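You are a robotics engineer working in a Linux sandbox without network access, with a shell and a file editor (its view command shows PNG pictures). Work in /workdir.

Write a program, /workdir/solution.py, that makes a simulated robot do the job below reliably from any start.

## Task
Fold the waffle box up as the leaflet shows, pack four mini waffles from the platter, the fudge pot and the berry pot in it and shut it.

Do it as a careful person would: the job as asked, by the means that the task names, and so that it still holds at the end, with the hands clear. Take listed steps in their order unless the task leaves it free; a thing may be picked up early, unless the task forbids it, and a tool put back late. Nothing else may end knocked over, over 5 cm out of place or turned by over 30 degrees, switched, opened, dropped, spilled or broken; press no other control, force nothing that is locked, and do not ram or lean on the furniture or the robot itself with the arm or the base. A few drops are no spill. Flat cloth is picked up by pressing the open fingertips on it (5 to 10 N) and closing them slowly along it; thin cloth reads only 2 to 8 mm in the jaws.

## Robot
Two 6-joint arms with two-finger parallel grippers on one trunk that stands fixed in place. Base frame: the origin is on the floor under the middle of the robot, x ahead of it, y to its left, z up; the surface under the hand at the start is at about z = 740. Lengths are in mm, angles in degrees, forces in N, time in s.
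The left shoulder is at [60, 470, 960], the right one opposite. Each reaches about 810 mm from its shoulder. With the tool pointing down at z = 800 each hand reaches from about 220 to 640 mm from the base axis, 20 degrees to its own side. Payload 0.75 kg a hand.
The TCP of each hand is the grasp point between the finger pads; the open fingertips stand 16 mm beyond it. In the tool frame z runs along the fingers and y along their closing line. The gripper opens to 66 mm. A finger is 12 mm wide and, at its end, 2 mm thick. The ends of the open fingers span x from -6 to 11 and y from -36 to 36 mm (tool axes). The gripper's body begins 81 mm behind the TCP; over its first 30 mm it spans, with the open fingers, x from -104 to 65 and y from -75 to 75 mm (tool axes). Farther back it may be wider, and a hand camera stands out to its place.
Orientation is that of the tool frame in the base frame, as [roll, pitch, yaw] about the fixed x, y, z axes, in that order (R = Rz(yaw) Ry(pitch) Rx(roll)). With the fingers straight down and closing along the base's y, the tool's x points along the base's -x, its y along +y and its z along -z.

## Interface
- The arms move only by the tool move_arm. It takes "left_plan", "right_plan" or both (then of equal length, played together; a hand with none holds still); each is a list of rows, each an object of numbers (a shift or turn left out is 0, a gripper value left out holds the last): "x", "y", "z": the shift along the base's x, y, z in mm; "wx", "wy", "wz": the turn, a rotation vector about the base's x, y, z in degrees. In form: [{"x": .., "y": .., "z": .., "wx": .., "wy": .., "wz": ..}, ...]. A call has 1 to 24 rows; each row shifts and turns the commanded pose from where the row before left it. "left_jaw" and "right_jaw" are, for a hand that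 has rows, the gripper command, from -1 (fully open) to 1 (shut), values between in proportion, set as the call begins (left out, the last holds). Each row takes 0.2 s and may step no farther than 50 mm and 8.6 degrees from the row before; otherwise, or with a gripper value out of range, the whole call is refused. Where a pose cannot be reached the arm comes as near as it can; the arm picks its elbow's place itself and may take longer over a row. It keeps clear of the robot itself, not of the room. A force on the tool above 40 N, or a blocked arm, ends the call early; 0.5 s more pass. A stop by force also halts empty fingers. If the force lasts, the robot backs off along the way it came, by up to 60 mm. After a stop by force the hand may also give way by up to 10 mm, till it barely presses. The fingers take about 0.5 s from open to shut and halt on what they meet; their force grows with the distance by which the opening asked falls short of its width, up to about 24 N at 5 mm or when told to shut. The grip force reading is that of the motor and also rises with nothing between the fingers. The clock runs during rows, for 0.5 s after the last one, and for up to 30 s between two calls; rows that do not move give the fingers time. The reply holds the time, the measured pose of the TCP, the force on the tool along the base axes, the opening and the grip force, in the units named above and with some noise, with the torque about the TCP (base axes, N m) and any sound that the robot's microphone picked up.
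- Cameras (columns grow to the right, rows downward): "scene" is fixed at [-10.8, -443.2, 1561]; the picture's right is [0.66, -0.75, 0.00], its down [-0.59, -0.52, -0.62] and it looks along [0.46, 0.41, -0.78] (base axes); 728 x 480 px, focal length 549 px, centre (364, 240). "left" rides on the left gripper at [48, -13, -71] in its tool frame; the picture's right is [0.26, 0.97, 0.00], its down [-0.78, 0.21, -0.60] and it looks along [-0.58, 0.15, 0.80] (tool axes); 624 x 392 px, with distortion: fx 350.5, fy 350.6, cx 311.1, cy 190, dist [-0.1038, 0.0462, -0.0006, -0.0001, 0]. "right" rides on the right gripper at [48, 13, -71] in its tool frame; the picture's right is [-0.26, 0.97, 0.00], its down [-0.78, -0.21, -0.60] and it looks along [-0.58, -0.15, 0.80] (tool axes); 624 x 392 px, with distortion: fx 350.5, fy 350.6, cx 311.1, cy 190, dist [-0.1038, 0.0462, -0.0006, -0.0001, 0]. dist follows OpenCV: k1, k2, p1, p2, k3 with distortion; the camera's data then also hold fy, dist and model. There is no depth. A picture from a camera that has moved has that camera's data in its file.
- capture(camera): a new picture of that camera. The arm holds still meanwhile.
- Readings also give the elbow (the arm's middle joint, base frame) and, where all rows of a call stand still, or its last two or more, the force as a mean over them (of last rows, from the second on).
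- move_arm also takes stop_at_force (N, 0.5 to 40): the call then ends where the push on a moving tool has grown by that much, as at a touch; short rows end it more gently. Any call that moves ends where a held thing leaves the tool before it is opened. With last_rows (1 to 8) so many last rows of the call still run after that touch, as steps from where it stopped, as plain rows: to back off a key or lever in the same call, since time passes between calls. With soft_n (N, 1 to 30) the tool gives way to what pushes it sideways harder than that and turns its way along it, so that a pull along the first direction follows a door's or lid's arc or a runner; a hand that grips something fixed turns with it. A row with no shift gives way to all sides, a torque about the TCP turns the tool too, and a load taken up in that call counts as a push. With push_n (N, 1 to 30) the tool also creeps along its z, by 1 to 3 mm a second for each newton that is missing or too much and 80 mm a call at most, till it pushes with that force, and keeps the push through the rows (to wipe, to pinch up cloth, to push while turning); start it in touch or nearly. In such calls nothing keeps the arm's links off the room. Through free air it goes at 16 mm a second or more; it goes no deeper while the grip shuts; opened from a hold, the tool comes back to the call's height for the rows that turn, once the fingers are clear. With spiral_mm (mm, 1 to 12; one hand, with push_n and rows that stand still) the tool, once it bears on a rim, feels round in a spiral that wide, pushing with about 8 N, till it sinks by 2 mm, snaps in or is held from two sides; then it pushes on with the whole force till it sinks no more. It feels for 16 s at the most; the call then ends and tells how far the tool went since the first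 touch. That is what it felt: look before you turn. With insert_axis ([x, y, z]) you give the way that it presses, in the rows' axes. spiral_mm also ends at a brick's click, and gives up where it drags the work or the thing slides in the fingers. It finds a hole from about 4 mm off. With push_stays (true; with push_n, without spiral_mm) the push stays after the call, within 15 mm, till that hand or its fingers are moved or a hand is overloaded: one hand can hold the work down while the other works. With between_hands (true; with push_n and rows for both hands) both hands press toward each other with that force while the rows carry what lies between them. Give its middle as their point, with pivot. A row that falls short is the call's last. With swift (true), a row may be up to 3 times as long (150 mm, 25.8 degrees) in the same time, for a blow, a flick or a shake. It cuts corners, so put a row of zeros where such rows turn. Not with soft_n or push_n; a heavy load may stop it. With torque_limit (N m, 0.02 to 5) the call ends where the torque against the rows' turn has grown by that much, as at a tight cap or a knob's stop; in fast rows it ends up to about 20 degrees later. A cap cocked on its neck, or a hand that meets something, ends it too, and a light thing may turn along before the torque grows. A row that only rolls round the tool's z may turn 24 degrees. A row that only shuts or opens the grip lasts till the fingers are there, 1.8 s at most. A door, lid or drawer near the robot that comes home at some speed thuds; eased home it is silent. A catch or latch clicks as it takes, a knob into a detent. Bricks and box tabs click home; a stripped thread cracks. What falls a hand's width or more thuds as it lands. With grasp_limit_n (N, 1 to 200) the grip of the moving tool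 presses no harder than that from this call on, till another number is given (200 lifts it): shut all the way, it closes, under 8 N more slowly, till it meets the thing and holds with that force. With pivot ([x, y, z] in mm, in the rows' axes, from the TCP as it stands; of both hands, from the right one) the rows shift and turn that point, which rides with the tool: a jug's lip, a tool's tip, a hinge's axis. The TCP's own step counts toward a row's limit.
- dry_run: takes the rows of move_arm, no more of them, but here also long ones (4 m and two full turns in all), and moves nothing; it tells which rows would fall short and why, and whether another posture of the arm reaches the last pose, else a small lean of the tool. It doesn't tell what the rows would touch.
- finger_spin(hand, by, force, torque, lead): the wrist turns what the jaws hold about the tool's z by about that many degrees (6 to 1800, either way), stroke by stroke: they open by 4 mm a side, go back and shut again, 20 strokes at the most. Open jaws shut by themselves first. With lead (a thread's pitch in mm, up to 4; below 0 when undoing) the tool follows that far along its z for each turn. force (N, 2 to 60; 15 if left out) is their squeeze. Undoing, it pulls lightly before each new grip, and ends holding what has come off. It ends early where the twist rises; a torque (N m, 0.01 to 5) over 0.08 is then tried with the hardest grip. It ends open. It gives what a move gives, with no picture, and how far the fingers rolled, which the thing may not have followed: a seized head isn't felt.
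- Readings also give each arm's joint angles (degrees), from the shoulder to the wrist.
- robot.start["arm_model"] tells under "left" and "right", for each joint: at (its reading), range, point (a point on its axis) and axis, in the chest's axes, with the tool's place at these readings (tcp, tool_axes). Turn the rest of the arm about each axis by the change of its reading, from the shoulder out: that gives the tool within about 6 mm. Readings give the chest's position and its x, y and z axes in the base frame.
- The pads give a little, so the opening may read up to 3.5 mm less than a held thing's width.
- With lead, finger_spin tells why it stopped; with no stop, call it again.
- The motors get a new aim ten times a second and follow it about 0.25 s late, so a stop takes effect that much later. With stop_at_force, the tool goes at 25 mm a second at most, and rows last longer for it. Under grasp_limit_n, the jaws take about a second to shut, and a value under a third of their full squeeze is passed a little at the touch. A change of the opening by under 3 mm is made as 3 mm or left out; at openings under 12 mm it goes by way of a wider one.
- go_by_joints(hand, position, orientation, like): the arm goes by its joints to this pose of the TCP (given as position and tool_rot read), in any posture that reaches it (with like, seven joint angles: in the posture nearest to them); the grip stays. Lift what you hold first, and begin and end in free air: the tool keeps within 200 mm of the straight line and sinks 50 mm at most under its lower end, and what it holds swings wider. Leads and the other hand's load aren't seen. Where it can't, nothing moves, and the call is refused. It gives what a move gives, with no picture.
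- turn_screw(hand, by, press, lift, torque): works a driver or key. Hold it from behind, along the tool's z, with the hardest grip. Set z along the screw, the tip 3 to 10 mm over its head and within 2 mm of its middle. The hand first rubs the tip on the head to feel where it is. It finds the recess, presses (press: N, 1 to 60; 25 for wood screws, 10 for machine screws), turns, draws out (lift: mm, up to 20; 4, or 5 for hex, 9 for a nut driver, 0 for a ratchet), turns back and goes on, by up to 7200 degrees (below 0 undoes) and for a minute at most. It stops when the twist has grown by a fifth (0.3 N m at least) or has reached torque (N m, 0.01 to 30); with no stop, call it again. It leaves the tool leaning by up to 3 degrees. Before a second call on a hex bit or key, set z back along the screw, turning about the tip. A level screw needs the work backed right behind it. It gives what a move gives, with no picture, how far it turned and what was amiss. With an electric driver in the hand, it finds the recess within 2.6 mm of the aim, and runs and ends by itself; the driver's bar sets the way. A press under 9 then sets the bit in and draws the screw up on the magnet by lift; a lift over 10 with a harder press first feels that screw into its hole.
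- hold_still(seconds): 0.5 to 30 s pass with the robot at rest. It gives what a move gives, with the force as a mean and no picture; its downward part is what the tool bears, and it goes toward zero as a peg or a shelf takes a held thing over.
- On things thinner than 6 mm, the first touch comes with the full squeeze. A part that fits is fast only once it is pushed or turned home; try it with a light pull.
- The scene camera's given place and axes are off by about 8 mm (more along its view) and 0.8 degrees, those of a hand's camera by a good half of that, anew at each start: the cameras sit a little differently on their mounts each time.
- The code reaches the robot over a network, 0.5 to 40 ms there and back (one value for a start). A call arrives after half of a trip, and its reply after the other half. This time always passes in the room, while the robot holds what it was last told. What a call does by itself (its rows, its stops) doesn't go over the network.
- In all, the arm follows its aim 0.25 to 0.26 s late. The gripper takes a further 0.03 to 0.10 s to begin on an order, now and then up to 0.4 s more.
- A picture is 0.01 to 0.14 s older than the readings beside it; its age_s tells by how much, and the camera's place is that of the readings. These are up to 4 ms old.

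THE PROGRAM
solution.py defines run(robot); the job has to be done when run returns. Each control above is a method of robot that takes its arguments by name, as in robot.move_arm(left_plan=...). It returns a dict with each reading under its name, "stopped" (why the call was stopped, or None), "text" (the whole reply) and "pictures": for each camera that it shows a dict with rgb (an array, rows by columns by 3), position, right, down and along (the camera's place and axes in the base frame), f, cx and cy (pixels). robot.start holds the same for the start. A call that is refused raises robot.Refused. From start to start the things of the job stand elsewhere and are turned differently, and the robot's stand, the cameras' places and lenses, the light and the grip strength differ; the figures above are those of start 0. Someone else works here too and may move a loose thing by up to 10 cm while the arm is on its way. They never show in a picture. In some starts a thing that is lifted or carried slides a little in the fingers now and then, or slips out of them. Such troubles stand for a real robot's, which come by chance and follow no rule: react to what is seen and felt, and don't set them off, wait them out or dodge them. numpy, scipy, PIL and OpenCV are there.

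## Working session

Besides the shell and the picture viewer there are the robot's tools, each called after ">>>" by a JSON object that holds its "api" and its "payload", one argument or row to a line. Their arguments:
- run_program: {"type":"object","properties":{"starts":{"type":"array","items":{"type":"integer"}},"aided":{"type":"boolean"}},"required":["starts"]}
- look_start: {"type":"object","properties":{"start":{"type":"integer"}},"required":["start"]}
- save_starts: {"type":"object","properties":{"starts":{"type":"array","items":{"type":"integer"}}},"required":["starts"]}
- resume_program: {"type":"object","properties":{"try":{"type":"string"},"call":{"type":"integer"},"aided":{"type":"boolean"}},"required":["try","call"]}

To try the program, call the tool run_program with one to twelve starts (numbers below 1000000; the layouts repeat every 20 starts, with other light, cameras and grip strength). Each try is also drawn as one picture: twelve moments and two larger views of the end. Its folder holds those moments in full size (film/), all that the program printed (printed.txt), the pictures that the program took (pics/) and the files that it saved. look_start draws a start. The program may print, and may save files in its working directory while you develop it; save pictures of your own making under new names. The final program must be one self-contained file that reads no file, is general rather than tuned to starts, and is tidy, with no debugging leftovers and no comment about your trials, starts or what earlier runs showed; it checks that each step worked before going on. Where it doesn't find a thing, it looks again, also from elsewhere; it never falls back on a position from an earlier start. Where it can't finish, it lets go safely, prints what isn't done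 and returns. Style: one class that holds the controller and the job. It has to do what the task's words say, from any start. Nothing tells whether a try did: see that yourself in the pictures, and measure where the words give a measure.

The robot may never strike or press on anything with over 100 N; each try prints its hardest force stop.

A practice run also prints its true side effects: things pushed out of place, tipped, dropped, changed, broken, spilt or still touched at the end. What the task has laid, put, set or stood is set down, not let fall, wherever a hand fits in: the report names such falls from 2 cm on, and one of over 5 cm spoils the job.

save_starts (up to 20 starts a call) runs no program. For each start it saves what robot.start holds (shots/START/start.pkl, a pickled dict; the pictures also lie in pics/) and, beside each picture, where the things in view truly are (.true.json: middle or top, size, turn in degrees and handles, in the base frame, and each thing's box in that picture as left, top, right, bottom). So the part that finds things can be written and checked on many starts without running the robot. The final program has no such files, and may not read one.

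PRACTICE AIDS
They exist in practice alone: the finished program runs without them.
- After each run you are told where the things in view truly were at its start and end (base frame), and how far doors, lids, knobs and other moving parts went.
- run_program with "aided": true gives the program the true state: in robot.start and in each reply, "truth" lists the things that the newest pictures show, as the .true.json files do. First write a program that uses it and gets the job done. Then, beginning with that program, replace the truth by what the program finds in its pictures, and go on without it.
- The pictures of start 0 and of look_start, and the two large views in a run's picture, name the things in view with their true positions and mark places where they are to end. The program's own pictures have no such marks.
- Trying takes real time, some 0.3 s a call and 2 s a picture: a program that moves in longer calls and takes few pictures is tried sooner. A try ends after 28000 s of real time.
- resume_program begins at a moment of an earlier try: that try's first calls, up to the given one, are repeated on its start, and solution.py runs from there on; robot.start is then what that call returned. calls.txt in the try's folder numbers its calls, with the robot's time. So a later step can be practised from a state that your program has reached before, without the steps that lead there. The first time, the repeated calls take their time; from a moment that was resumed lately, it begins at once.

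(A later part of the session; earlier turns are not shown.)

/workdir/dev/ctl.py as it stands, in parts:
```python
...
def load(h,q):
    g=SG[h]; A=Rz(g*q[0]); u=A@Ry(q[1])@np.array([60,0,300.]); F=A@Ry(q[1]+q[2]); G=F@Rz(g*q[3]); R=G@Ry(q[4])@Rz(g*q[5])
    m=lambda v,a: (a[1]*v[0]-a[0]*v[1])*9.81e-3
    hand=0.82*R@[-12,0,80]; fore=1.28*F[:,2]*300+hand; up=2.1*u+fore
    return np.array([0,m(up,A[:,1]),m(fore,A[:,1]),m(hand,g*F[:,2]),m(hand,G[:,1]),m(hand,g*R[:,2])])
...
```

```bash
cd /workdir; cat dev/exp.py
```

```text
from ctl import *
PIV={'left side':(-91.7,0),'right side':(91.7,0),'front wall':(0,-96.7),'back wall':(0,96.7)}
SHORT={'left side':'N','right side':'F','left front ear':'Nfe','right front ear':'Ffe','left back ear':'Nbe','right back ear':'Fbe','front wall':'fw','wall top':'top','inner wall':'in','back wall':'bw','lid':'lid','lid flap':'flap','left lid wing':'Nw','right lid wing':'Fw'}
class Exp(Ctl):
    def look(s,tag='',cams=('scene',),quiet=False):
        T={}
        for c in cams:
            s.cap(c); T.update({t['name'].replace('waffle box ',''):t for t in s.log[-1][3]})
        A=[];B=[]
        for n,p in PIV.items():
            if n in T: A.append(p); B.append(T[n]['pivot'][:2])
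        b=T.get('waffle box')
        if b:
            A.append((1.2,0)); B.append(b['centre'][:2]); A=np.array(A,float); B=np.array(B,float); a=A-A.mean(0); c=B-B.mean(0)
            y0=np.radians(b['yaw']); w=1e4
            yaw=np.arctan2((a[:,0]*c[:,1]-a[:,1]*c[:,0]).sum()+w*.3*np.sin(y0),(a*c).sum()+w*.3*np.cos(y0))
            o=B.mean(0)-Rz(np.degrees(yaw))[:2,:2]@A.mean(0); s.seen=(o[0],o[1],np.degrees(yaw))
        s.ang={SHORT[n]:t['now'] for n,t in s.truth.items() if n in SHORT}
        if not quiet: print(' ',tag,b and '(%.1f,%.1f,%.1f|%d)'%(*s.seen,b['tilt']),' '.join(f"{SHORT[n]}={t['now']:.0f}" for n,t in T.items() if n in SHORT and abs(t['now'])>1.5))
    def sync(s,tag='',**kw): s.look(tag,**kw); s.pose=s.seen
    def jaw(s,h,gap,limit=200,**kw): s.move(**{h:(None,None),h+'_jaw':1-gap/33},grasp_limit_n=limit,quiet=True,**kw)
    def gap(s,h): return s.r[h+'_finger_gap']
    def rep(s,h,tag='',cams=None):
        p,R=s.now(h); g=s.gap(h)
        I=lambda v:','.join('%.0f'%x for x in v)
        print(tag,h[0],*[I(s.Bx(p+R@[1.5,k*g/2,16])) for k in (1,-1)[:1+(g>5)]],'F',I(Rz(-s.pose[2])@s.force(h)),'g',g,'%.0f'%s.r[h+'_finger_force'],end='')
        if cams is None: print()
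        else: s.look('',cams)
    def up(s,h,z=60): s.move(**{h:(s.goal(h)[0]+[0,0,z],None)},quiet=True)
    def drag(s,target,N=10):
        R={'left':point(-45,10,0),'right':point(50,25,0)}; a={'left':(-30,190),'right':(-30,-110)}
        at={h:np.array([7.,0,16]) for h in HANDS}; s.at.update(at)
        P=lambda z: {h:tip(s.W(*a[h],z),R[h],x=7) for h in HANDS}
        s.jmove(**P(50),left_jaw=1,right_jaw=1); s.move(**P(12)); s.move(**P(4),v=4)
        s.move(**P(4),F={h:(0,0,-N) for h in HANDS},rows=3)
        p0=np.array(s.pose); A=P(4); way=[]
        for f in np.linspace(0,1,5)[1:]:
            s.pose=p0+(np.array(target)-p0)*f; way.append(P(4))
        F={h:unit(way[-1][h][0]-A[h][0])*0.45*N+[0,0,-N] for h in HANDS}
        s.move(**A,F=F,rows=2)
        s.move(**{h:[w[h] for w in way] for h in HANDS},v=10)
        s.rep('left'); s.rep('right')
        s.move(**P(4),F={h:(0,0,0) for h in HANDS},rows=2); s.move(**P(70))
        s.sync('dragged')
    def pinchpose(s,h,o,out,d,z,a,gap=66,flip=False):
        """inner tip d inside hinge point o (box xy); out: azimuth of the flat panel; a: outer finger raised"""
        B=Rz(s.pose[2]); u=Rz(out)@[1,0,0]; ax=np.cross(u,[0,0,1]); sg=-1 if flip else 1
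        R=B@rv(ax*a)@axes([0,0,-1],u*sg)
        return tip(s.W(o[0]-d*u[0],o[1]-d*u[1],z),R,y=-sg*gap/2,x=1.5)
    def press(s,h,N,at=None,rows=4):
        if at is not None: s.at[h]=np.array(at,float)
        s.move(**{h:(None,None)},F={h:(0,0,-N)},rows=rows)
    def hold(s,h,x,y,R,N=20,gap=66,z=3):
        c=[np.array([a,b,16]) for a in (-6,8.5) for b in (-gap/2-2,gap/2+2)]
        k=np.array([(R@v)[2] for v in c]); at=np.mean([v for v,u in zip(c,k) if u<k.min()+.1],0)
        P=lambda dz:(s.W(x,y,z+dz)-R@at,R)
        s.jmove(**{h:P(65),h+'_jaw':1-gap/33}); s.move(**{h:P(8)}); s.move(**{h:P(0)},v=4); s.press(h,N,at=at)
    def V(s,*v): return Rz(s.pose[2])@np.array(v,float)
    def raise_panel(s,h,o,out,L,flip,tag='',cams=None,tilts=(24,38),d0=9,T=0):
        sg=-1 if flip else 1
        P=lambda dd,z,a,g:s.pinchpose(h,o,out,dd,z,a,g,flip)
        def at(g): s.at[h]=np.array([1.5,-sg*g/2,16])
        g=min(66,L+d0+6); a0=-np.degrees(3/g)
        s.jmove(**{h:P(d0,70,a0,g),h+'_jaw':1-g/33}); s.move(**{h:P(d0,10,a0,g)}); s.settle(h); G=g
        for c,A in enumerate(tilts):
            dd=d0 if c==0 else 6; g=G
            at(g); s.move(**{h:P(dd,3,a0,g)},v=3); s.press(h,18)
            g=dd+L-(0 if c==0 else 1); at(g); s.move(**{h:P(dd,3,a0,g),h+'_jaw':1-(g-8)/33},grasp_limit_n=10 if c==0 else 14,rows=5)
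            g=s.gap(h); at(g); cams and s.rep(h,f'{tag} sq{c}')
            s.move(**{h:[P(dd,3,a,g) for a in np.linspace(a0,A,9)[1:]]},w=2.5); s.rep(h,f'{tag} tilt{c}',cams)
            if T: s.robot.hold_still(seconds=T)
            g=min(66,s.gap(h)+5); s.move(**{h:[P(dd,3,A-4,g),P(dd,3,A-8,g),P(dd,4,A-8,g)],h+'_jaw':1-g/33},F={h:(0,0,0)},grasp_limit_n=200,w=4)
            g=G; at(g); s.move(**{h:[P(dd,6,a,g) for a in np.linspace(A-8,0,4)],h+'_jaw':1-g/33},w=5)
            if cams: s.sync(f'{tag} back{c}',cams=cams)
    def rise(s,h,o,out,L,flip,th,tag='',cams=None):
        P=lambda dd,z,a,g:s.pinchpose(h,o,out,dd,z,a,g,flip)
        e=L*np.sin(np.radians(th)); g=L*np.cos(np.radians(th))+2
        s.move(**{h:P(2,3.5,0,s.gap(h))}); s.at[h]=np.array([1.5,0,16])
        s.move(**{h:P(1,3.5,0,g+1),h+'_jaw':1-(g+1)/33},F={h:(0,0,-3)},rows=3)
        for g in np.linspace(g,0,7)[1:]:
            a=np.arctan2(e,g); r=L-np.hypot(e,g)
            s.move(**{h:P(-r*np.cos(a)+1.5*np.sin(a),3+r*np.sin(a),0,g+3),h+'_jaw':1-(g+3*(g>0))/33},rows=2); s.rep(h,f'{tag} rise',cams)
        return r
    def bendpose(s,o,out,flip,th,r):
        B=Rz(s.pose[2]); u=Rz(out)@[1,0,0]; ax=np.cross(u,[0,0,1]); R=B@rv(ax*(th-90))@axes([0,0,-1],u*(-1 if flip else 1))
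        return s.W(o[0],o[1],1.5)-R@np.array([1.5,0,16+r]),R
    def carry(s,h,o,out,flip,r,target):
        p0=np.array(s.pose); way=[]
        for f in np.linspace(0,1,6)[1:]:
            s.pose=p0+(np.array(target)-p0)*f; way.append(s.bendpose(o,out,flip,90,r+.5))
        s.move(**{h:way},v=12,w=3,F={h:(0,0,0)})
    def bend(s,h,o,out,flip,r,A,T,tag='',cams=None):
        B=lambda a,r=r:s.bendpose(o,out,flip,a,r)
        s.move(**{h:[B(a) for a in np.linspace(90,A,8)[1:]]},w=4,F={h:(0,0,-5)}); s.rep(h,tag+' bent',cams)
        for t in (T/2,T/2): s.robot.hold_still(seconds=t)
        s.move(**{h:[B(a) for a in np.linspace(A,.6*A+3,8)[1:]]},w=5,F={h:(0,0,0)})
        s.move(**{h:B(.6*A+3),h+'_jaw':1-25/33},rows=3); s.move(**{h:B(.6*A+3,90)})
        if cams: s.sync(tag+' rest',cams=cams)
    def unhold(s,h,z=70):
        s.move(**{h:(None,None)},F={h:(0,0,0)},rows=2); s.up(h,z)
    def park(s,h): s.jmove(**{h:((330,-SG[h]*330,930),D)})
    def ear(s,h,sx,sy,A=137,T=30,tag='',cams=None,lean=12,z=20,r=42,g=17):
        def P(a,z=z,g=g,back=0,k=1):
            ln=lean*np.clip(a/90,0,1)*k; a=np.radians(a); u=np.array([-sx*np.sin(a),sy*np.cos(a),0]); n=np.array([-sx*np.cos(a),-sy*np.sin(a),0])
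            b=min(a,np.radians(122)); ub=np.array([-sx*np.sin(b),sy*np.cos(b),0])
            R=Rz(s.pose[2])@rv(np.cross([0,0,-1],n)*ln)@np.c_[ub,np.cross([0,0,-1],ub),[0,0,-1]]
            at=np.array([1.5,-np.sign(R[:,1]@s.V(*n))*g/2,16]); s.at[h]=at
            p=np.array([sx*94,sy*93.2,z])+u*r-n*(1.5+back)
            return s.W(*p)-R@at,R
        def F(a,f): a=np.radians(a); return s.V(-sx*np.cos(a),-sy*np.sin(a),0)*f
        s.jmove(**{h:P(0,100,30,15),h+'_jaw':1-30/33}); s.move(**{h:P(0,z,30,15)}); s.move(**{h:P(0,z,g,6),h+'_jaw':1-g/33},rows=2)
        for a0,a1 in ((0,45),(45,90),(90,A)):
            s.move(**{h:[P(a) for a in np.linspace(a0,a1,4)]},v=8,F={h:F(a1,a1/70)}); s.rep(h,f'{tag} {a1}',cams)
        s.robot.hold_still(seconds=T)
        s.move(**{h:[P(a) for a in np.linspace(A,85,5)[1:]]},v=10,F={h:(0,0,0)}); s.move(**{h:P(85,z,34,14),h+'_jaw':1-34/33},rows=2); s.move(**{h:P(85,100,34,14)})
        if cams: s.sync(tag+' rest',cams=cams)
    def forkpose(s,h,o,out,flip,th,r,t,g,zo=0):
        """outer fingertip on the outer face of a panel standing at th, r from the hinge; tool tilted t inward"""
        B=Rz(s.pose[2]); u=Rz(out)@[1,0,0]; ax=np.cross(u,[0,0,1]); sg=-1 if flip else 1; R=B@rv(ax*t)@axes([0,0,-1],u*sg)
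        Q=rv(ax*th); n=Q@[0,0,-1]; p=np.array([o[0],o[1],1.5+zo])+Q@u*r+n*1.5
        s.at[h]=np.array([1.5,sg*g/2,16]); s.n=-B@n
        return s.W(*p)-R@s.at[h],R
    def overbend(s,h,o,out,flip,r,A,T,tag='',cams=None,t=40,g=12,f=4):
        B=lambda a,r=r:s.bendpose(o,out,flip,a,r); K=lambda a,t=t,g=g:s.forkpose(h,o,out,flip,a,r,t,g)
        s.move(**{h:[B(a) for a in np.linspace(90,90+t,6)[1:]]},w=5,F={h:(0,0,-5)}); s.rep(h,tag+' bent',cams)
        s.move(**{h:K(92+t),h+'_jaw':1-g/33},rows=2,F={h:s.n*f})
        s.move(**{h:[K(a) for a in np.linspace(92+t,A,4)[1:]]},v=5,F={h:s.n*f}); s.rep(h,tag+' over',cams); s.settle(h); s.rep(h,tag+' over',cams)
        s.robot.hold_still(seconds=T)
        s.move(**{h:[K(a,min(t,a-90)) for a in np.linspace(A,.6*A,8)[1:]]},w=5,F={h:(0,0,0)})
        s.move(**{h:B(.6*A),h+'_jaw':1-25/33},rows=3); s.move(**{h:B(.6*A,90)})
        if cams: s.sync(tag+' rest',cams=cams)
    def clamp(s,h,o,out,flip,r,th=90,g=30):
        B=lambda r:s.bendpose(o,out,flip,th,r); s.at[h]=np.array([1.5,0,16])
        s.jmove(**{h:B(100),h+'_jaw':1-g/33}); s.move(**{h:B(r)}); s.settle(h); s.move(**{h:B(r),h+'_jaw':1},rows=4)
    def unclamp(s,h,g=25):
        s.move(**{h:(None,None),h+'_jaw':1-g/33},rows=3,F={h:(0,0,0)}); p,R=s.goal(h); s.move(**{h:(p-R[:,2]*70,R)})
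    def earpose(s,sx,sy,a,z,r=40,flip=1,lean=0):
        a=np.radians(a); u=np.array([-sx*np.sin(a),sy*np.cos(a),0])
        R=Rz(s.pose[2])@rv(np.cross([0,0,-1],u)*lean)@np.c_[flip*u,np.cross([0,0,-1],flip*u),[0,0,-1]]
        return s.W(*(np.array([sx*91.7,sy*93.2,z])+u*r))-R@np.array([1.5,0,16]),R
    def ear2(s,h,sx,sy,A=145,T=30,a0=0,z=33,flip=1,tag='',cams=None):
        P=lambda a,z=z:s.earpose(sx,sy,a,z,flip=flip); s.at[h]=np.array([1.5,0,16])
        s.jmove(**{h:P(a0,100),h+'_jaw':1-36/33}); s.move(**{h:P(a0)}); s.settle(h); s.move(**{h:P(a0),h+'_jaw':1},rows=4); s.rep(h,'clamp',cams)
        for b0,b1 in ((a0,90),(90,A)):
            s.move(**{h:[P(a) for a in np.linspace(b0,b1,7)]},w=6); s.rep(h,f'{tag} {b1}',cams)
        s.robot.hold_still(seconds=T)
        s.move(**{h:[P(a) for a in np.linspace(A,.6*A,5)[1:]]},w=7); s.move(**{h:P(.6*A),h+'_jaw':1-22/33},rows=3); s.move(**{h:P(.6*A,100)})
        if cams: s.sync(tag+' rest',cams=cams)
    def corner(s,al): a=np.radians(al); return np.array([-96.7-57.5*np.cos(a),1.5+57.5*np.sin(a)])
    def rollpose(s,h,y,z,t,g,X=0):
        R=s.pt(90,t,0)@Rz(90); R=R if R[0,0]*s.goal(h)[1][0,0]>0 else R@Rz(180)
        at=np.array([1.5,-np.sign((s.V(0,1,1))@R[:,1])*(g/2),16]); s.at[h]=at
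        return s.W(X,y,z)-R@at,R
    def panelR(s,out,flip,a,lean=0):
        u=Rz(out)@[1,0,0]; ax=np.cross(u,[0,0,1]); sg=-1 if flip else 1
        return Rz(s.pose[2])@rv(ax*a)@rv(u*lean)@axes([0,0,-1],u*sg)
    def bp(s,o,out,flip,th,r,lean=0,dz=0):
        u=Rz(out)@[1,0,0]; ax=np.cross(u,[0,0,1]); R=s.panelR(out,flip,th-90,lean)
        return s.W(*(np.array([o[0],o[1],1.5+dz])+rv(ax*th)@u*r))-R@np.array([1.5,0,16]),R
    def scoop(s,h,o,out,L,flip,th0,tau,tag='',cams=None,zt=3.5,lean=0):
        u=Rz(out)@[1,0,0]; ax=np.cross(u,[0,0,1]); sg=-1 if flip else 1; R=s.panelR(out,flip,-tau,lean)
        t=np.radians(tau); dv=-np.sin(t)*u-[0,0,np.cos(t)]; c=-np.cos(t)*u+[0,0,np.sin(t)]; extra=14
        zt+=7*np.sin(np.radians(abs(lean)))+extra/2*np.sin(t)
        E=lambda th:np.array([o[0],o[1],1.5])+rv(ax*th)@(u*L-[0,0,1.5])
        eng=(E(th0)[2]-zt)/np.cos(t); G=lambda th:(3+eng*np.cos(np.radians(th+tau)))/np.sin(np.radians(th+tau))
        g=G(th0)+extra; s.at[h]=np.array([1.5,0,16]); Z=np.array([0,0,1.])
        P=lambda th,off=0*Z:(s.W(*(E(th)+dv*eng+c*G(th)/2+off))-R@s.at[h],R)
        s.move(**{h:[(s.goal(h)[0]+[0,0,25],None),P(th0,-dv*35)],h+'_jaw':1-g/33})
        s.move(**{h:P(th0,-dv*5)}); s.settle(h); s.move(**{h:P(th0)},v=3); s.rep(h,tag+' under',cams)
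        s.move(**{h:P(th0),h+'_jaw':1},rows=2); s.rep(h,tag+' wedge',cams)
        s.move(**{h:[P(a) for a in np.linspace(th0,90-tau,5)[1:]]}); r=L-eng; s.rep(h,f'{tag} shut r={r:.0f}',cams)
        return r
    def slide(s,h,P,target):
        p0=np.array(s.pose); way=[]
        for f in np.linspace(0,1,6)[1:]:
            s.pose=p0+(np.array(target)-p0)*f; way.append(P())
        s.move(**{h:way},v=12,w=3,F={h:(0,0,0)})
    def dry(s,**T):
        rows={}
        for h,ps in T.items():
            cur=s.cmd[h]; rows[h+'_plan']=[]
            for p,R in ps:
                rows[h+'_plan'].append(dict(zip(('x','y','z','wx','wy','wz'),map(float,np.r_[p-cur[0],logR(R@cur[1].T)])))); cur=(p,R)
        try: return s.robot.dry_run(**rows)['text']
        except s.robot.Refused as e: return 'REF '+str(e)
```

```bash
cd /workdir; cat dev/boxmodel.py dev/cam.py dev/fit.py dev/t2.py dev/t3.py dev/mont.py dev/t10.py; ls runs/072_start3 runs/072_start3/film; ls start0/pics
```

```text
import numpy as np
from scipy.spatial.transform import Rotation as Rot
# panel: parent, hinge point (flat, mid-plane), hinge axis, polygon (flat)
def mirror(poly): return [(-x,y) for x,y in poly][::-1]
side=[(91.7,-93.2),(143.2,-93.2),(143.2,93.2),(91.7,93.2)]
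fear=[(95.4,-93.2),(95.4,-152.5),(131,-152.5),(141,-133),(141,-93.2)]
bear=[(x,-y) for x,y in fear][::-1]
wing=[(87.3,154),(97,158),(107,165),(116,175),(130.4,201),(130.4,308),(87.3,323)]
PANELS={
 'floor':(None,None,None,[(-91.7,-96.7),(91.7,-96.7),(91.7,96.7),(-91.7,96.7)]),
 'right side':('floor',(91.7,0),(0,-1),side),
 'left side':('floor',(-91.7,0),(0,1),mirror(side)),
 'right front ear':('right side',(118,-93.2),(-1,0),fear),
 'left front ear':('left side',(-118,-93.2),(-1,0),mirror(fear)),
 'right back ear':('right side',(118,93.2),(1,0),bear),
 'left back ear':('left side',(-118,93.2),(1,0),mirror(bear)),
 'front wall':('floor',(0,-96.7),(-1,0),[(-93,-96.7),(-93,-147.6),(93,-147.6),(93,-96.7)]),
 'wall top':('front wall',(0,-147.6),(-1,0),[(-89,-147.6),(-89,-154.4),(89,-154.4),(89,-147.6)]),
 'inner wall':('wall top',(0,-154.4),(-1,0),[(-89,-154.4),(-86.3,-204.5),(-68,-204.5),(-66,-207.5),(-34,-207.5),(-32,-204.5),(32,-204.5),(34,-207.5),(66,-207.5),(68,-204.5),(86.3,-204.5),(89,-154.4)]),
 'back wall':('floor',(0,96.7),(1,0),[(-91.5,96.7),(91.5,96.7),(91.5,147.8),(-91.5,147.8)]),
 'lid':('back wall',(0,147.8),(1,0),[(-87.3,147.8),(87.3,147.8),(87.3,330.6),(-87.3,330.6)]),
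 'lid flap':('lid',(0,330.6),(1,0),[(-83,330.6),(83,330.6),(71,374),(-71,374)]),
 'right lid wing':('lid',(87.3,240),(0,-1),wing),
 'left lid wing':('lid',(-87.3,240),(0,1),mirror(wing)),
}
def frames(ctr,yaw,ang={},R0=None):
    T={}
    for n,(par,hp,ax,poly) in PANELS.items():
        if par is None:
            T[n]=(Rot.from_euler('z',yaw,degrees=True).as_matrix() if R0 is None else R0,np.array([ctr[0],ctr[1],741.5 if len(ctr)<3 else ctr[2]]))
        else:
            R,t=T[par]; h=np.array([*hp,0.]); Q=Rot.from_rotvec(np.radians(ang.get(n,0))*np.array([*ax,0.])).as_matrix()
            T[n]=(R@Q,t+R@(h-Q@h))
    return T
def polys(ctr,yaw,ang={},dz=1.5):
    T=frames(ctr,yaw,ang)
    return {n:np.array([[x,y,dz] for x,y in PANELS[n][3]])@T[n][0].T+T[n][1] for n in T}
def draw(c,ps,project,col=(255,0,0),im=None):
    import cv2
    im=c['rgb'].copy() if im is None else im
    for n,P in ps.items():
        Q=np.concatenate([np.linspace(P[i],P[(i+1)%len(P)],12) for i in range(len(P))])
        d=Q-c['position']; z=d@c['along']; ok=(z>20)&(np.hypot(d@c['right'],d@c['down'])<1.3*z)
        uv=project(c,Q)
        for i in range(len(Q)-1):
            if ok[i] and ok[i+1]: cv2.line(im,tuple(np.round(uv[i]*16).astype(int)),tuple(np.round(uv[i+1]*16).astype(int)),col,1,cv2.LINE_AA,4)
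    return im
import numpy as np, json, cv2
from PIL import Image
def load(path):
    d=json.load(open(path[:-4]+'.json'))
    for k in ('position','right','down','along','dist'):
        if k in d: d[k]=np.array(d[k],float)
    d['rgb']=np.array(Image.open(path).convert('RGB'))
    return d
def project(c,P):
    P=np.asarray(P,float)-c['position']
    z=P@c['along']; x=P@c['right']/z; y=P@c['down']/z
    if 'dist' in c:
        k1,k2,p1,p2,k3=c['dist']; r2=x*x+y*y; g=1+k1*r2+k2*r2*r2+k3*r2**3
        x,y=x*g+2*p1*x*y+p2*(r2+2*x*x), y*g+p1*(r2+2*y*y)+2*p2*x*y
    return np.stack([c['cx']+c['f']*x,c['cy']+c.get('fy',c['f'])*y],-1)
def rectify(c,ctr,yaw,z,xr,yr,s):
    # rows: box x descending ; cols: box y descending
    xs=np.arange(xr[1],xr[0],-1/s); ys=np.arange(yr[1],yr[0],-1/s)
    X,Y=np.meshgrid(xs,ys,indexing='ij'); a=np.radians(yaw)
    P=np.stack([ctr[0]+X*np.cos(a)-Y*np.sin(a),ctr[1]+X*np.sin(a)+Y*np.cos(a),np.full_like(X,z)],-1)
    uv=project(c,P).astype(np.float32)
    return cv2.remap(c['rgb'],uv[...,0],uv[...,1],cv2.INTER_CUBIC)
def rays(c,uv):
    uv=np.atleast_2d(np.array(uv,float))
    K=np.array([[c['f'],0,c['cx']],[0,c.get('fy',c['f']),c['cy']],[0,0,1]])
    n=cv2.undistortPoints(uv[:,None,:],K,np.array(c.get('dist',np.zeros(5)),float))[:,0]
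    return n[:,:1]*c['right']+n[:,1:]*c['down']+c['along']
def plane_view(c,o,ex,ey,xr,yr,s):
    X,Y=np.meshgrid(np.arange(xr[0],xr[1],1/s),np.arange(yr[1],yr[0],-1/s))
    uv=project(c,o+X[...,None]*ex+Y[...,None]*ey).astype(np.float32)
    im=cv2.remap(c['rgb'],uv[...,0],uv[...,1],cv2.INTER_CUBIC)
    im=(255*(im/255.)**0.55).astype(np.uint8)
    for x in range(int(np.ceil(xr[0]/10))*10,xr[1],10):
        r=int((x-xr[0])*s); im[:,r]=im[:,r]*0.6+np.array([100,0,0]); cv2.putText(im,str(x),(r,12),0,0.35,(255,0,0))
    for y in range(int(np.ceil(yr[0]/10))*10+10,yr[1],10):
        r=int((yr[1]-y)*s); im[r]=im[r]*0.6+np.array([100,0,0]); cv2.putText(im,str(y),(0,r),0,0.35,(255,0,0))
    return im
import numpy as np, cv2, pickle
from lib import *
from cam import project
from scipy.ndimage import map_coordinates
HALF=[(0,-202.6),(32,-202.6),(34,-205.6),(66,-205.6),(68,-202.6),(86,-202.6),(88.8,-154.4),None,(95.4,-152.4),(130.3,-152.4),(140.6,-132.5),(140.6,-93.2),None,(142.5,-93.2),(142.5,93.2),None,(140.6,93.2),(140.6,132.5),(130.3,152.4),(95.4,152.4),None,(97.7,157.8),(107.7,165),(116.3,175.4),(130,201.7),(130,307.2),(87.3,323.7),None,(82.3,331),(70.4,374),(0,374)]
def outline(half=HALF,step=4):
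    P=[];N=[];I=[]
    for i,(a,b) in enumerate(zip(half,half[1:])):
        if a is None or b is None: continue
        a=np.array(a,float); b=np.array(b,float); L=np.linalg.norm(b-a)
        if L<6: continue
        n=max(1,int((L-3)/step)); t=(b-a)/L
        for k in range(n):
            f=(1.5+(L-3)*(k+.5)/n)/L
            p=a+(b-a)*f
            for m in (1,-1):
                P.append((m*p[0],p[1],0)); N.append((m*t[1],-t[0],0)); I.append((i,f))
    return np.array(P),np.array(N),np.array(I)
def maps(rgb):
    f=cv2.GaussianBlur(rgb.astype(np.float32),(0,0),0.7); s=f.sum(2)+1
    c=(f[...,0]-f[...,1])/s; v=s/3
    bright=v>70
    green=bright&(c<-0.04); card=bright&((f[...,0]-f[...,2])/s>0.07)&(c>0)
    cg=np.median(c[green]) if green.sum()>50 else -0.1; cc=np.median(c[card]) if card.sum()>50 else 0.05
    return (c-cg)/(cc-cg), v/np.median(v[card|green])
def search(M,uv,nn,reach):
    k,v=M; t=np.arange(-reach-3,reach+3.01,0.5 if reach<8 else 1.); st=t[1]-t[0]; m=int(3/st)
    Q=uv[:,None,:]+t[None,:,None]*nn[:,None,:]
    ok=(Q[...,0]>=1)&(Q[...,0]<k.shape[1]-2)&(Q[...,1]>=1)&(Q[...,1]<k.shape[0]-2)
    Qf=Q.astype(np.float32)
    K=cv2.remap(k,Qf[...,0],Qf[...,1],cv2.INTER_LINEAR); V=cv2.remap(v,Qf[...,0],Qf[...,1],cv2.INTER_LINEAR)
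    i=np.arange(m,len(t)-m-1)
    a,b=K[:,i-m],K[:,i+1+m]
    good=(K[:,i]>=0.5)&(K[:,i+1]<0.5)&(a>0.75)&(a<1.7)&(b<0.35)&ok[:,i-m]&ok[:,i+1+m]&(V[:,i-m]>0.55)&(V[:,i+1+m]>0.5)
    pos=t[i]+st*(K[:,i]-0.5)/np.where(good,K[:,i]-K[:,i+1],1)
    j=np.argmin(np.where(good,np.abs(pos),1e9),1); r=np.arange(len(uv))
    return pos[r,j],good[r,j]
def moved(c,x):
    Q=rv(x[3:]); d=dict(c); d['position']=c['position']+x[:3]
    for k in ('right','down','along'): d[k]=Q@c[k]
    return d
def observe(c,M,P,N,reach):
    P=P.copy(); P[:,2]=np.where(((c['position']-P)*N).sum(1)>0,740,743)
    d=P-c['position']; z=d@c['along']; vis=(z>20)&(np.hypot(d@c['right'],d@c['down'])<1.25*z)
    idx=np.nonzero(vis)[0]; P=P[idx]; N=N[idx]; T=np.cross([0,0,1.],N)
    uv=project(c,P); t=project(c,P+T)-uv; t/=np.linalg.norm(t,axis=1)[:,None]; nn=np.c_[t[:,1],-t[:,0]]
    nn*=np.sign(((project(c,P+N)-uv)*nn).sum(1))[:,None]
    off,ok=search(M,uv,nn,reach)
    return P[ok],(uv+off[:,None]*nn)[ok],nn[ok],idx[ok]
def fitcam(c,P,N,sig=(15,15,15,4,4,4)):
    M=maps(c['rgb']); x=np.zeros(6); sig=np.array(sig,float)
    for reach in (45,35,25,15,8,5,3,3):
        p,uv,nn,idx=observe(moved(c,x),M,P,N,reach)
        f=lambda x:((project(moved(c,x),p)-uv)*nn).sum(1)
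        for it in range(3):
            r=f(x); J=np.stack([(f(x+e*1e-2)-r)/1e-2 for e in np.eye(6)],1)
            s=max(0.5,reach/5); w=1/(1+(r/s)**2)/s**2/4
            H=J.T@(J*w[:,None])+np.diag(1/sig**2); x=x-np.linalg.solve(H,J.T@(w*r)+x/sig**2)
    r=f(x)
    return x,np.linalg.inv(H),r,(p,uv,nn,idx)
import sys; sys.path.insert(0,'/workdir/dev')
from fit import *
from scipy.optimize import least_squares
np.set_printoptions(precision=2)
out=pickle.load(open('/tmp/fits.pkl','rb'))
def chain(h,q):
    g=SG[h]; S=np.array([60,-470*g,960.]); A=Rz(g*q[0]); e=S+A@Ry(q[1])@np.array([60,0,300.])
    F=A@Ry(q[1]+q[2]); w=e+F[:,2]*300; G=F@Rz(g*q[3]); R=G@Ry(q[4])@Rz(g*q[5])
    pts=[S,S,e,w,w,w]; ax=[g*np.array([0,0,1.]),A[:,1],A[:,1],g*F[:,2],G[:,1],g*R[:,2]]
    return pts,ax,w+R[:,2]*199.7,R
def grav(h,q):
    pts,ax,p,R=chain(h,q); S,e,w=pts[0],pts[2],pts[3]
    ms=[(0.8,S+(e-S)*0.7,1),(0.32,e+(w-e)*0.35,2),(0.41,e+(w-e)*0.85,3),(0.12,w+R[:,2]*45,4),(0.7,w+R@[-12,0,85],5)]
    return np.array([sum(np.cross(c-pts[j],[0,0,-9.81e-3*m])@ax[j] for m,c,k in ms if k>=j) for j in range(6)])
for run in out:
  L=pickle.load(open(f'/workdir/runs/{run}/log.pkl','rb'))
  for h in HANDS:
    data=[]; prev=None
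    for k,n,x,C,e,ob in out[run]:
        if n!=h: continue
        c,r=L[k][1],L[k][2]; q=np.delete(np.array(r[h+'_joint angles']),2); p=np.array(r[h+'_position']); R=R_of(r[h+'_tool_rot'])
        q=ik(h,p,R,q); dirn=np.zeros(6) if prev is None else np.sign(q-prev); prev=q
        pts,ax,_,_=chain(h,q); cp=c['position']
        J=np.array([np.r_[np.cross(np.radians(a),cp-o),a] for o,a in zip(pts,ax)]).T
        M=np.zeros((6,6)); M[:3,:3]=R; M[3:,3:]=R
        Wd=np.eye(6); Wd[:3,3:]=np.array([np.cross(np.radians(a),cp-[470,55,740]) for a in np.eye(3)]).T
        data.append((x,C,J,M,Wd,grav(h,q),dirn,q))
    def fit(feat,names,prior):
        A=[];b=[]
        for D_ in data:
            Lw=np.linalg.cholesky(np.linalg.inv(D_[1]+np.diag([.3,.3,.3,.03,.03,.03])**2)).T; A.append(Lw@feat(*D_[2:])); b.append(Lw@D_[0])
        th=np.linalg.lstsq(np.vstack(A+[np.diag(1/np.array(prior))]),np.r_[np.concatenate(b),np.zeros(len(prior))],rcond=None)[0]
        res=np.array([D_[0]-feat(*D_[2:])@th for D_ in data])
        print(run,h,names,'rms',np.sqrt((res**2).mean(0))); return th,res
    base=[3]*6+[4]*3+[.6]*3+[1,1,.1,.01,.01,.5]
    fit(lambda J,M,W,g,d,q:np.c_[J,M,W],'offs',base)
    th,res=fit(lambda J,M,W,g,d,q:np.c_[J,M,W,J*g],'flex',base+[2]*6); print('   ',th[:6],th[6:12],th[12:18],th[18:])
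    th,res=fit(lambda J,M,W,g,d,q:np.c_[J,M,W,J*g,J*np.sign(g),J*d],'flex+lash+dir',base+[2]*6+[1]*12); print('   ',th[:6],th[6:12],th[18:24],'\n   ',th[24:30],th[30:])
import sys; sys.path.insert(0,'/workdir/dev')
from fit import *
exec(open('/workdir/dev/t2.py').read().split('for run in out:')[0].split("from scipy.optimize import least_squares")[1])
from scipy import sparse
P0,N0,I=outline(); nseg=len(HALF)
rows=[];rhs=[]; runs=list(out)
# params: per run 3 (blank) + per arm 12 ; flex 6 ; bias 1 ; segs 2*nseg
NP=2*(3+24)+6+1+2*nseg; blocks=[]
for ri,run in enumerate(runs):
  L=pickle.load(open(f'/workdir/runs/{run}/log.pkl','rb')); yaw=(-14,1)[ri]
  for k,h,x,C,e,(p,uv,nn,idx) in out[run]:
    if h=='scene': continue
    c,r=L[k][1],L[k][2]; q=np.delete(np.array(r[h+'_joint angles']),2); pp=np.array(r[h+'_position']); R=R_of(r[h+'_tool_rot']); q=ik(h,pp,R,q)
    blocks.append((ri,h,c,q,pp,R,grav(h,q),p,uv,nn,idx,N0[idx]@Rz(yaw).T))
def camera(b,th):
    ri,h,c,q,pp,R,g=b[:7]; o=ri*27+3+12*(h=='right'); t=th[o:o+12]
    p1,R1=fk(h,q+t[:6]+th[54:60]*g); p0,R0=fk(h,q); p1=p1+pp-p0
    d=dict(c); d['position']=p1+R1@(R.T@(c['position']-pp)+t[6:9]); Q=R1@rv(t[9:])@R.T
    for k in ('right','down','along'): d[k]=Q@c[k]
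    return d
def res(b,th):
    ri=b[0]; p,uv,nn,idx,N=b[7:]; i=I[idx,0].astype(int); f=I[idx,1]
    p=p+N*(th[61+2*i]*(1-f)+th[62+2*i]*f)[:,None]; w=th[ri*27:ri*27+3]
    p=(p-[475,56,0])@Rz(w[2]).T+[475+w[0],56+w[1],0]
    return ((project(camera(b,th),p)-uv)*nn).sum(1)+th[60]
prior=np.r_[([.3,.3,.3]+([3]*6+[4]*3+[.6]*3)*2)*2,[.01,.01,.1,1,1,.01],1,[2]*(2*nseg)]
th=np.zeros(NP)
for it in range(6):
    H=np.diag(1/prior**2); g=th/prior**2; E=[]
    for b in blocks:
        r=res(b,th); E.append(r); o=b[0]*27; cols=list(range(o,o+3))+list(range(o+3+12*(b[1]=='right'),o+15+12*(b[1]=='right')))+list(range(54,61))+[61+2*i+j for i in set(I[b[10],0].astype(int)) for j in (0,1)]
        J=np.zeros((len(r),NP))
        for cc in cols:
            t=th.copy(); t[cc]+=1e-2; J[:,cc]=(res(b,t)-r)/1e-2
        s=[20,5,1,.5,.3,.3][it]; w=1/(1+(r/s)**2)/s**2/4; H+=J.T@(J*w[:,None]); g+=J.T@(w*r)
    th-=np.linalg.solve(H,g); print(it,np.median(np.abs(np.concatenate(E))))
for ri in (0,1): print(th[ri*27:ri*27+3],'\n',th[ri*27+3:ri*27+15],'\n',th[ri*27+15:ri*27+27])
print('flex',th[54:60],'bias',th[60])
for i in sorted(set(I[:,0].astype(int))): print(HALF[i],HALF[i+1],th[61+2*i:63+2*i])
pickle.dump(th,open('/tmp/th.pkl','wb'))
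import sys
from PIL import Image, ImageDraw
def mont(files,out,cols=2,scale=1.0):
    import os
    if os.path.exists(out): os.remove(out)
    ims=[Image.open(f).convert('RGB') for f in files]
    w=max(i.width for i in ims); h=max(i.height for i in ims)
    w,h=int(w*scale),int(h*scale)
    W=Image.new('RGB',(w*cols,h*((len(ims)+cols-1)//cols)))
    for k,(i,f) in enumerate(zip(ims,files)):
        i=i.resize((int(i.width*scale),int(i.height*scale)),Image.LANCZOS)
        ImageDraw.Draw(i).text((3,3),f.split('/')[-1][:-4],fill=(255,0,0))
        W.paste(i,((k%cols)*w,(k//cols)*h))
    W.save(out)
if __name__=='__main__':
    mont(sys.argv[3:],'/tmp/m.png',int(sys.argv[1]),float(sys.argv[2]))
import sys; sys.path.insert(0,'/workdir/dev')
from exp import *
class G(Exp):
    def __init__(s,pose): s.pose=pose
def path(h,ps):
    q=None; m=999; s5=999; Q=[]
    for p,R in ps:
        q=ik(h,p,R,q)
        if q is None: return -99,0,None
        m=min(m,margin(q)); s5=min(s5,abs(q[4])); Q.append(q)
    return int(m),int(s5),np.array(Q)
if __name__=='__main__':
  for pose in [(358,50,-8),(385,50,0),(400,30,0),(400,30,15),(400,0,-15),(380,0,0),(420,0,20),(370,-30,0)]:
    g=G(pose); print(pose)
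    print('  ears',[(sx,fl,path('left',[g.earpose(sx,1,a,33,flip=fl) for a in np.linspace(-8,147,12)])[:2]) for sx in (-1,1) for fl in (1,-1)])
    for name,o,out,A in (('Nw',(-87.3,250),180,146),('Fw',(87.3,250),0,146),('flap',(0,331),90,108)):
        res=[]
        for flip in (False,True):
            a=path('left',[g.pinchpose('left',o,out,6,3,t,50,flip) for t in np.linspace(-3,38,8)])[:2]
            b=[path('left',[g.bp(o,out,flip,t,28,ln) for t in np.linspace(75,A,14)])[:2] for ln in (-15,0,15)]
            res.append((flip,a,b))
        print('  ',name,*res)
runs/072_start3:
calls.txt
film
film.png
pics
printed.txt
solution.py

runs/072_start3/film:
00_583s.png
01_692s.png
02_737s.png
03_755s.png
04_782s.png
05_790s.png
06_831s.png
07_854s.png
08_882s.png
09_898s.png
10_904s.png
11_940s.png
000_left.json
000_left.png
000_right.json
000_right.png
000_scene.json
000_scene.png
```

View /workdir/start0/pics/000_scene.png

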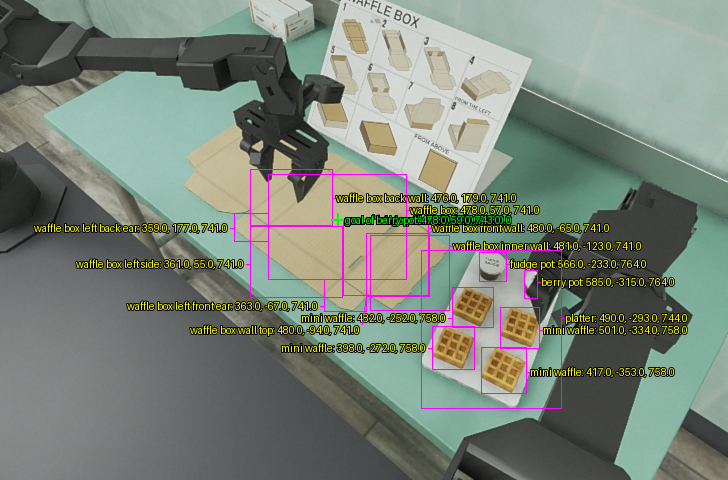

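View /workdir/runs/072_start3/film.png

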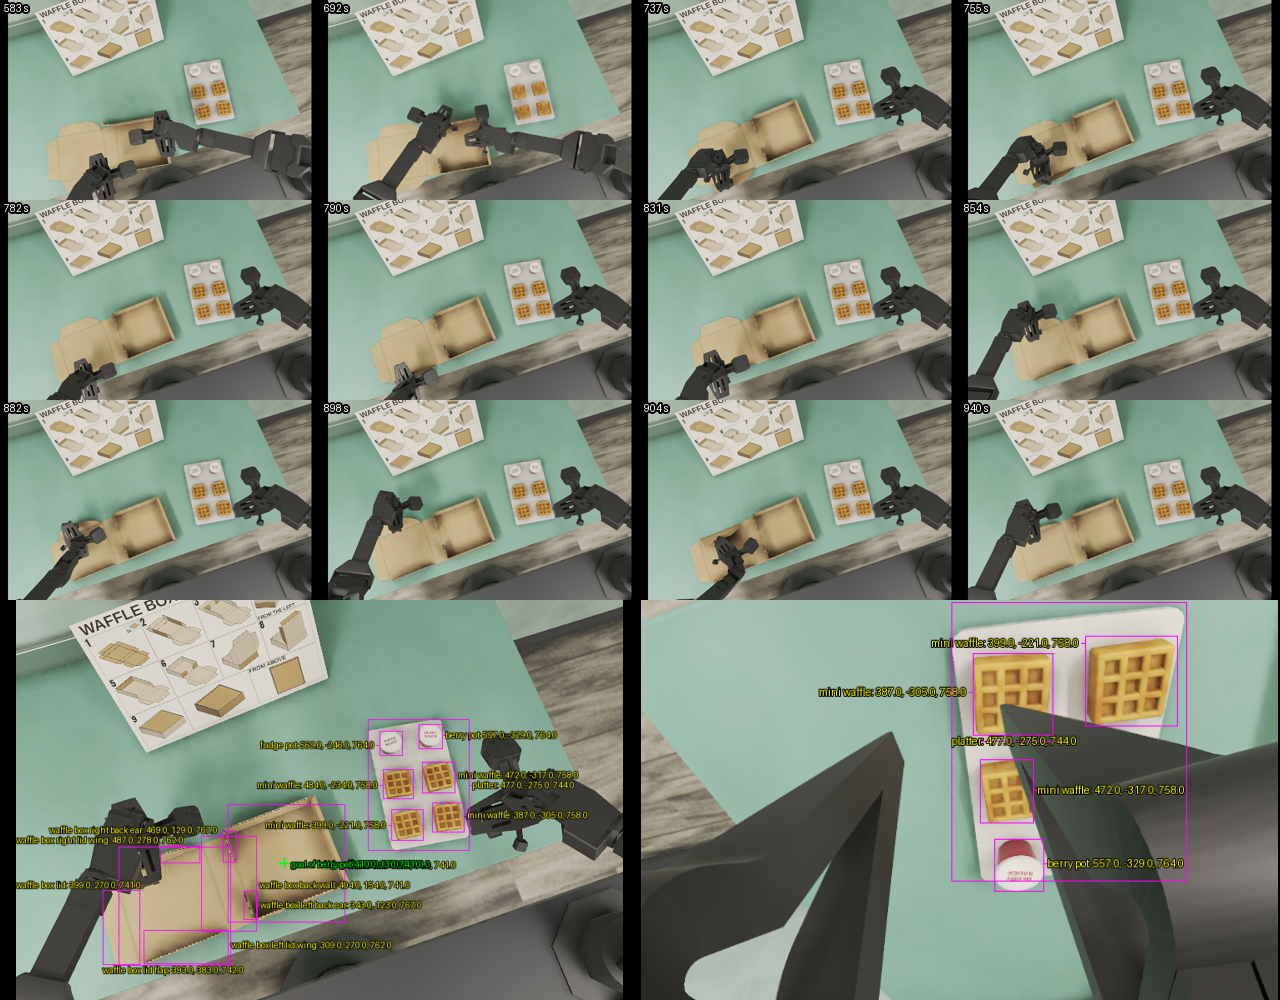

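```bash
cd /workdir; cat runs/072_start3/printed.txt | tail -50; python3 -c "
import json
d=json.load(open('shots/3/pics/000_scene.true.json')) if False else None
import glob; print(glob.glob('shots/3/**',recursive=True))
"
```

```text
  moved (403.0,36.2,3.6|0) Nbe=88 Fbe=88
MARK m072 call 425
Nw sq0 l -82,251,3 -130,251,0 F -3,3,26 g 48.7 10
Nw tilt0 l -81,251,3 -123,251,24 F -4,5,26 g 46.7 10   (403.0,35.7,3.7|0) Nw=34 Nbe=88 Fbe=88
  NOTE stopped in row 2 (left hand) the force on the tool passed its limit at 43 N (the readings are from after the stop); the commanded pose is now the measured one
  Nw back0 (404.2,34.2,3.3|0) Nw=15 Nbe=88 Fbe=88
Nw sq1 l -82,251,3 -129,250,1 F -6,4,29 g 46.4 13
Nw tilt1 l -84,250,3 -115,250,29 F -2,2,24 g 40.6 2   (405.0,33.7,3.7|0) Nw=62 Nbe=88 Fbe=88
  Nw back1 (409.2,30.7,3.3|0) Nw=33 Nbe=88 Fbe=88
Nw sq2 l -83,251,3 -124,250,1 F -0,3,25 g 40.3 1
Nw tilt2 l -82,251,4 -112,250,28 F -2,3,26 g 38.0 0   (410.2,29.7,3.3|0) Nw=69 Nbe=88 Fbe=87
  Nw back2 (412.9,27.7,2.9|0) Nw=39 Nbe=88 Fbe=87
MARK pNw072 call 462
Nw under l -90,252,11 -123,252,2 F -2,3,2 g 34.2 0   (413.2,28.2,3.3|0) Nw=34 Nbe=88 Fbe=87
Nw wedge l -96,248,13 F 1,3,16 g 2.9 26   (411.2,25.2,3.3|0) Nw=68 Nbe=88 Fbe=87
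Nw shut r=20 l -93,251,20 F -0,-0,-4 g 2.0 26   (408.1,25.7,2.6|2) Nw=72 Nbe=88 Fbe=87
bent l -66,248,16 F -7,4,18 g 2.0 27   (417.1,22.7,1.4|3) Nw=141 Nbe=88 Fw=3 Fbe=87
MARK bNw072 call 480
  rest (412.0,25.2,2.5|0) Nw=84 Nbe=88 Fbe=87
Fw sq0 l 131,252,0 83,251,3 F 5,-3,13 g 47.3 8
Fw tilt0 l 124,252,23 84,251,4 F 3,-2,14 g 44.7 7   (412.3,25.7,2.2|0) Fw=33 Fbe=87 Nw=84 Nbe=88
  Fw back0 (411.0,25.2,2.5|0) Fw=14 Fbe=87 Nw=84 Nbe=88
Fw sq1 l 132,251,1 89,251,3 F 8,-3,12 g 43.2 8
Fw tilt1 l 117,252,28 86,251,4 F -1,1,28 g 40.3 2   (413.0,26.2,2.5|0) Fw=59 Fbe=87 Nw=84 Nbe=88
  WARN left [ 29.  32. 107. -35.  23. -28.] [ -1.   1.  -4.  19.   3. -20.]
  Fw back1 (411.0,25.2,2.5|0) Fw=31 Fbe=87 Nw=84 Nbe=88
Fw sq2 l 128,251,1 88,250,3 F 3,-1,15 g 40.0 1
Fw tilt2 l 116,252,27 85,251,4 F 1,-1,20 g 38.6 0   (411.8,26.2,2.9|0) Fw=58 Fbe=87 Nw=84 Nbe=88
  WARN left [ 29.  32. 107. -35.  23. -28.] [ -1.   1.  -4.  19.   3. -20.]
  Fw back2 (410.2,25.7,3.3|0) Fw=32 Fbe=87 Nw=84 Nbe=88
MARK pFw072 call 525
Fw under l 130,249,5 97,249,14 F 1,-1,1 g 33.6 0   (412.2,27.7,2.7|0) Fw=31 Fbe=87 Nw=84 Nbe=88 F=90
Fw wedge l 119,249,11 106,249,15 F -3,1,14 g 13.6 26   (411.3,27.3,2.8|0) Fw=40 Fbe=87 Nw=84 Nbe=88 F=90
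Fw shut r=26 l 98,250,24 F 8,-3,-3 g 2.3 26   (413.3,26.8,3.8|0) Fw=72 Fbe=87 Nw=84 Nbe=88 F=90
bent l 68,249,17 F -1,1,17 g 2.0 26   (411.2,27.2,3.3|1) Fw=144 Nw=84 Fbe=87 Nbe=88
MARK bFw072 call 543
  rest (409.2,31.2,2.2|0) Fw=85 Fbe=87 Nw=84 Nbe=88
MARK n072 call 549
['shots/3/', 'shots/3/start.pkl', 'shots/3/pics', 'shots/3/pics/000_scene.png', 'shots/3/pics/000_left.json', 'shots/3/pics/000_left.png', 'shots/3/pics/000_scene.json', 'shots/3/pics/000_scene.true.json', 'shots/3/pics/000_right.true.json', 'shots/3/pics/000_right.png', 'shots/3/pics/000_left.true.json', 'shots/3/pics/000_right.json']
```

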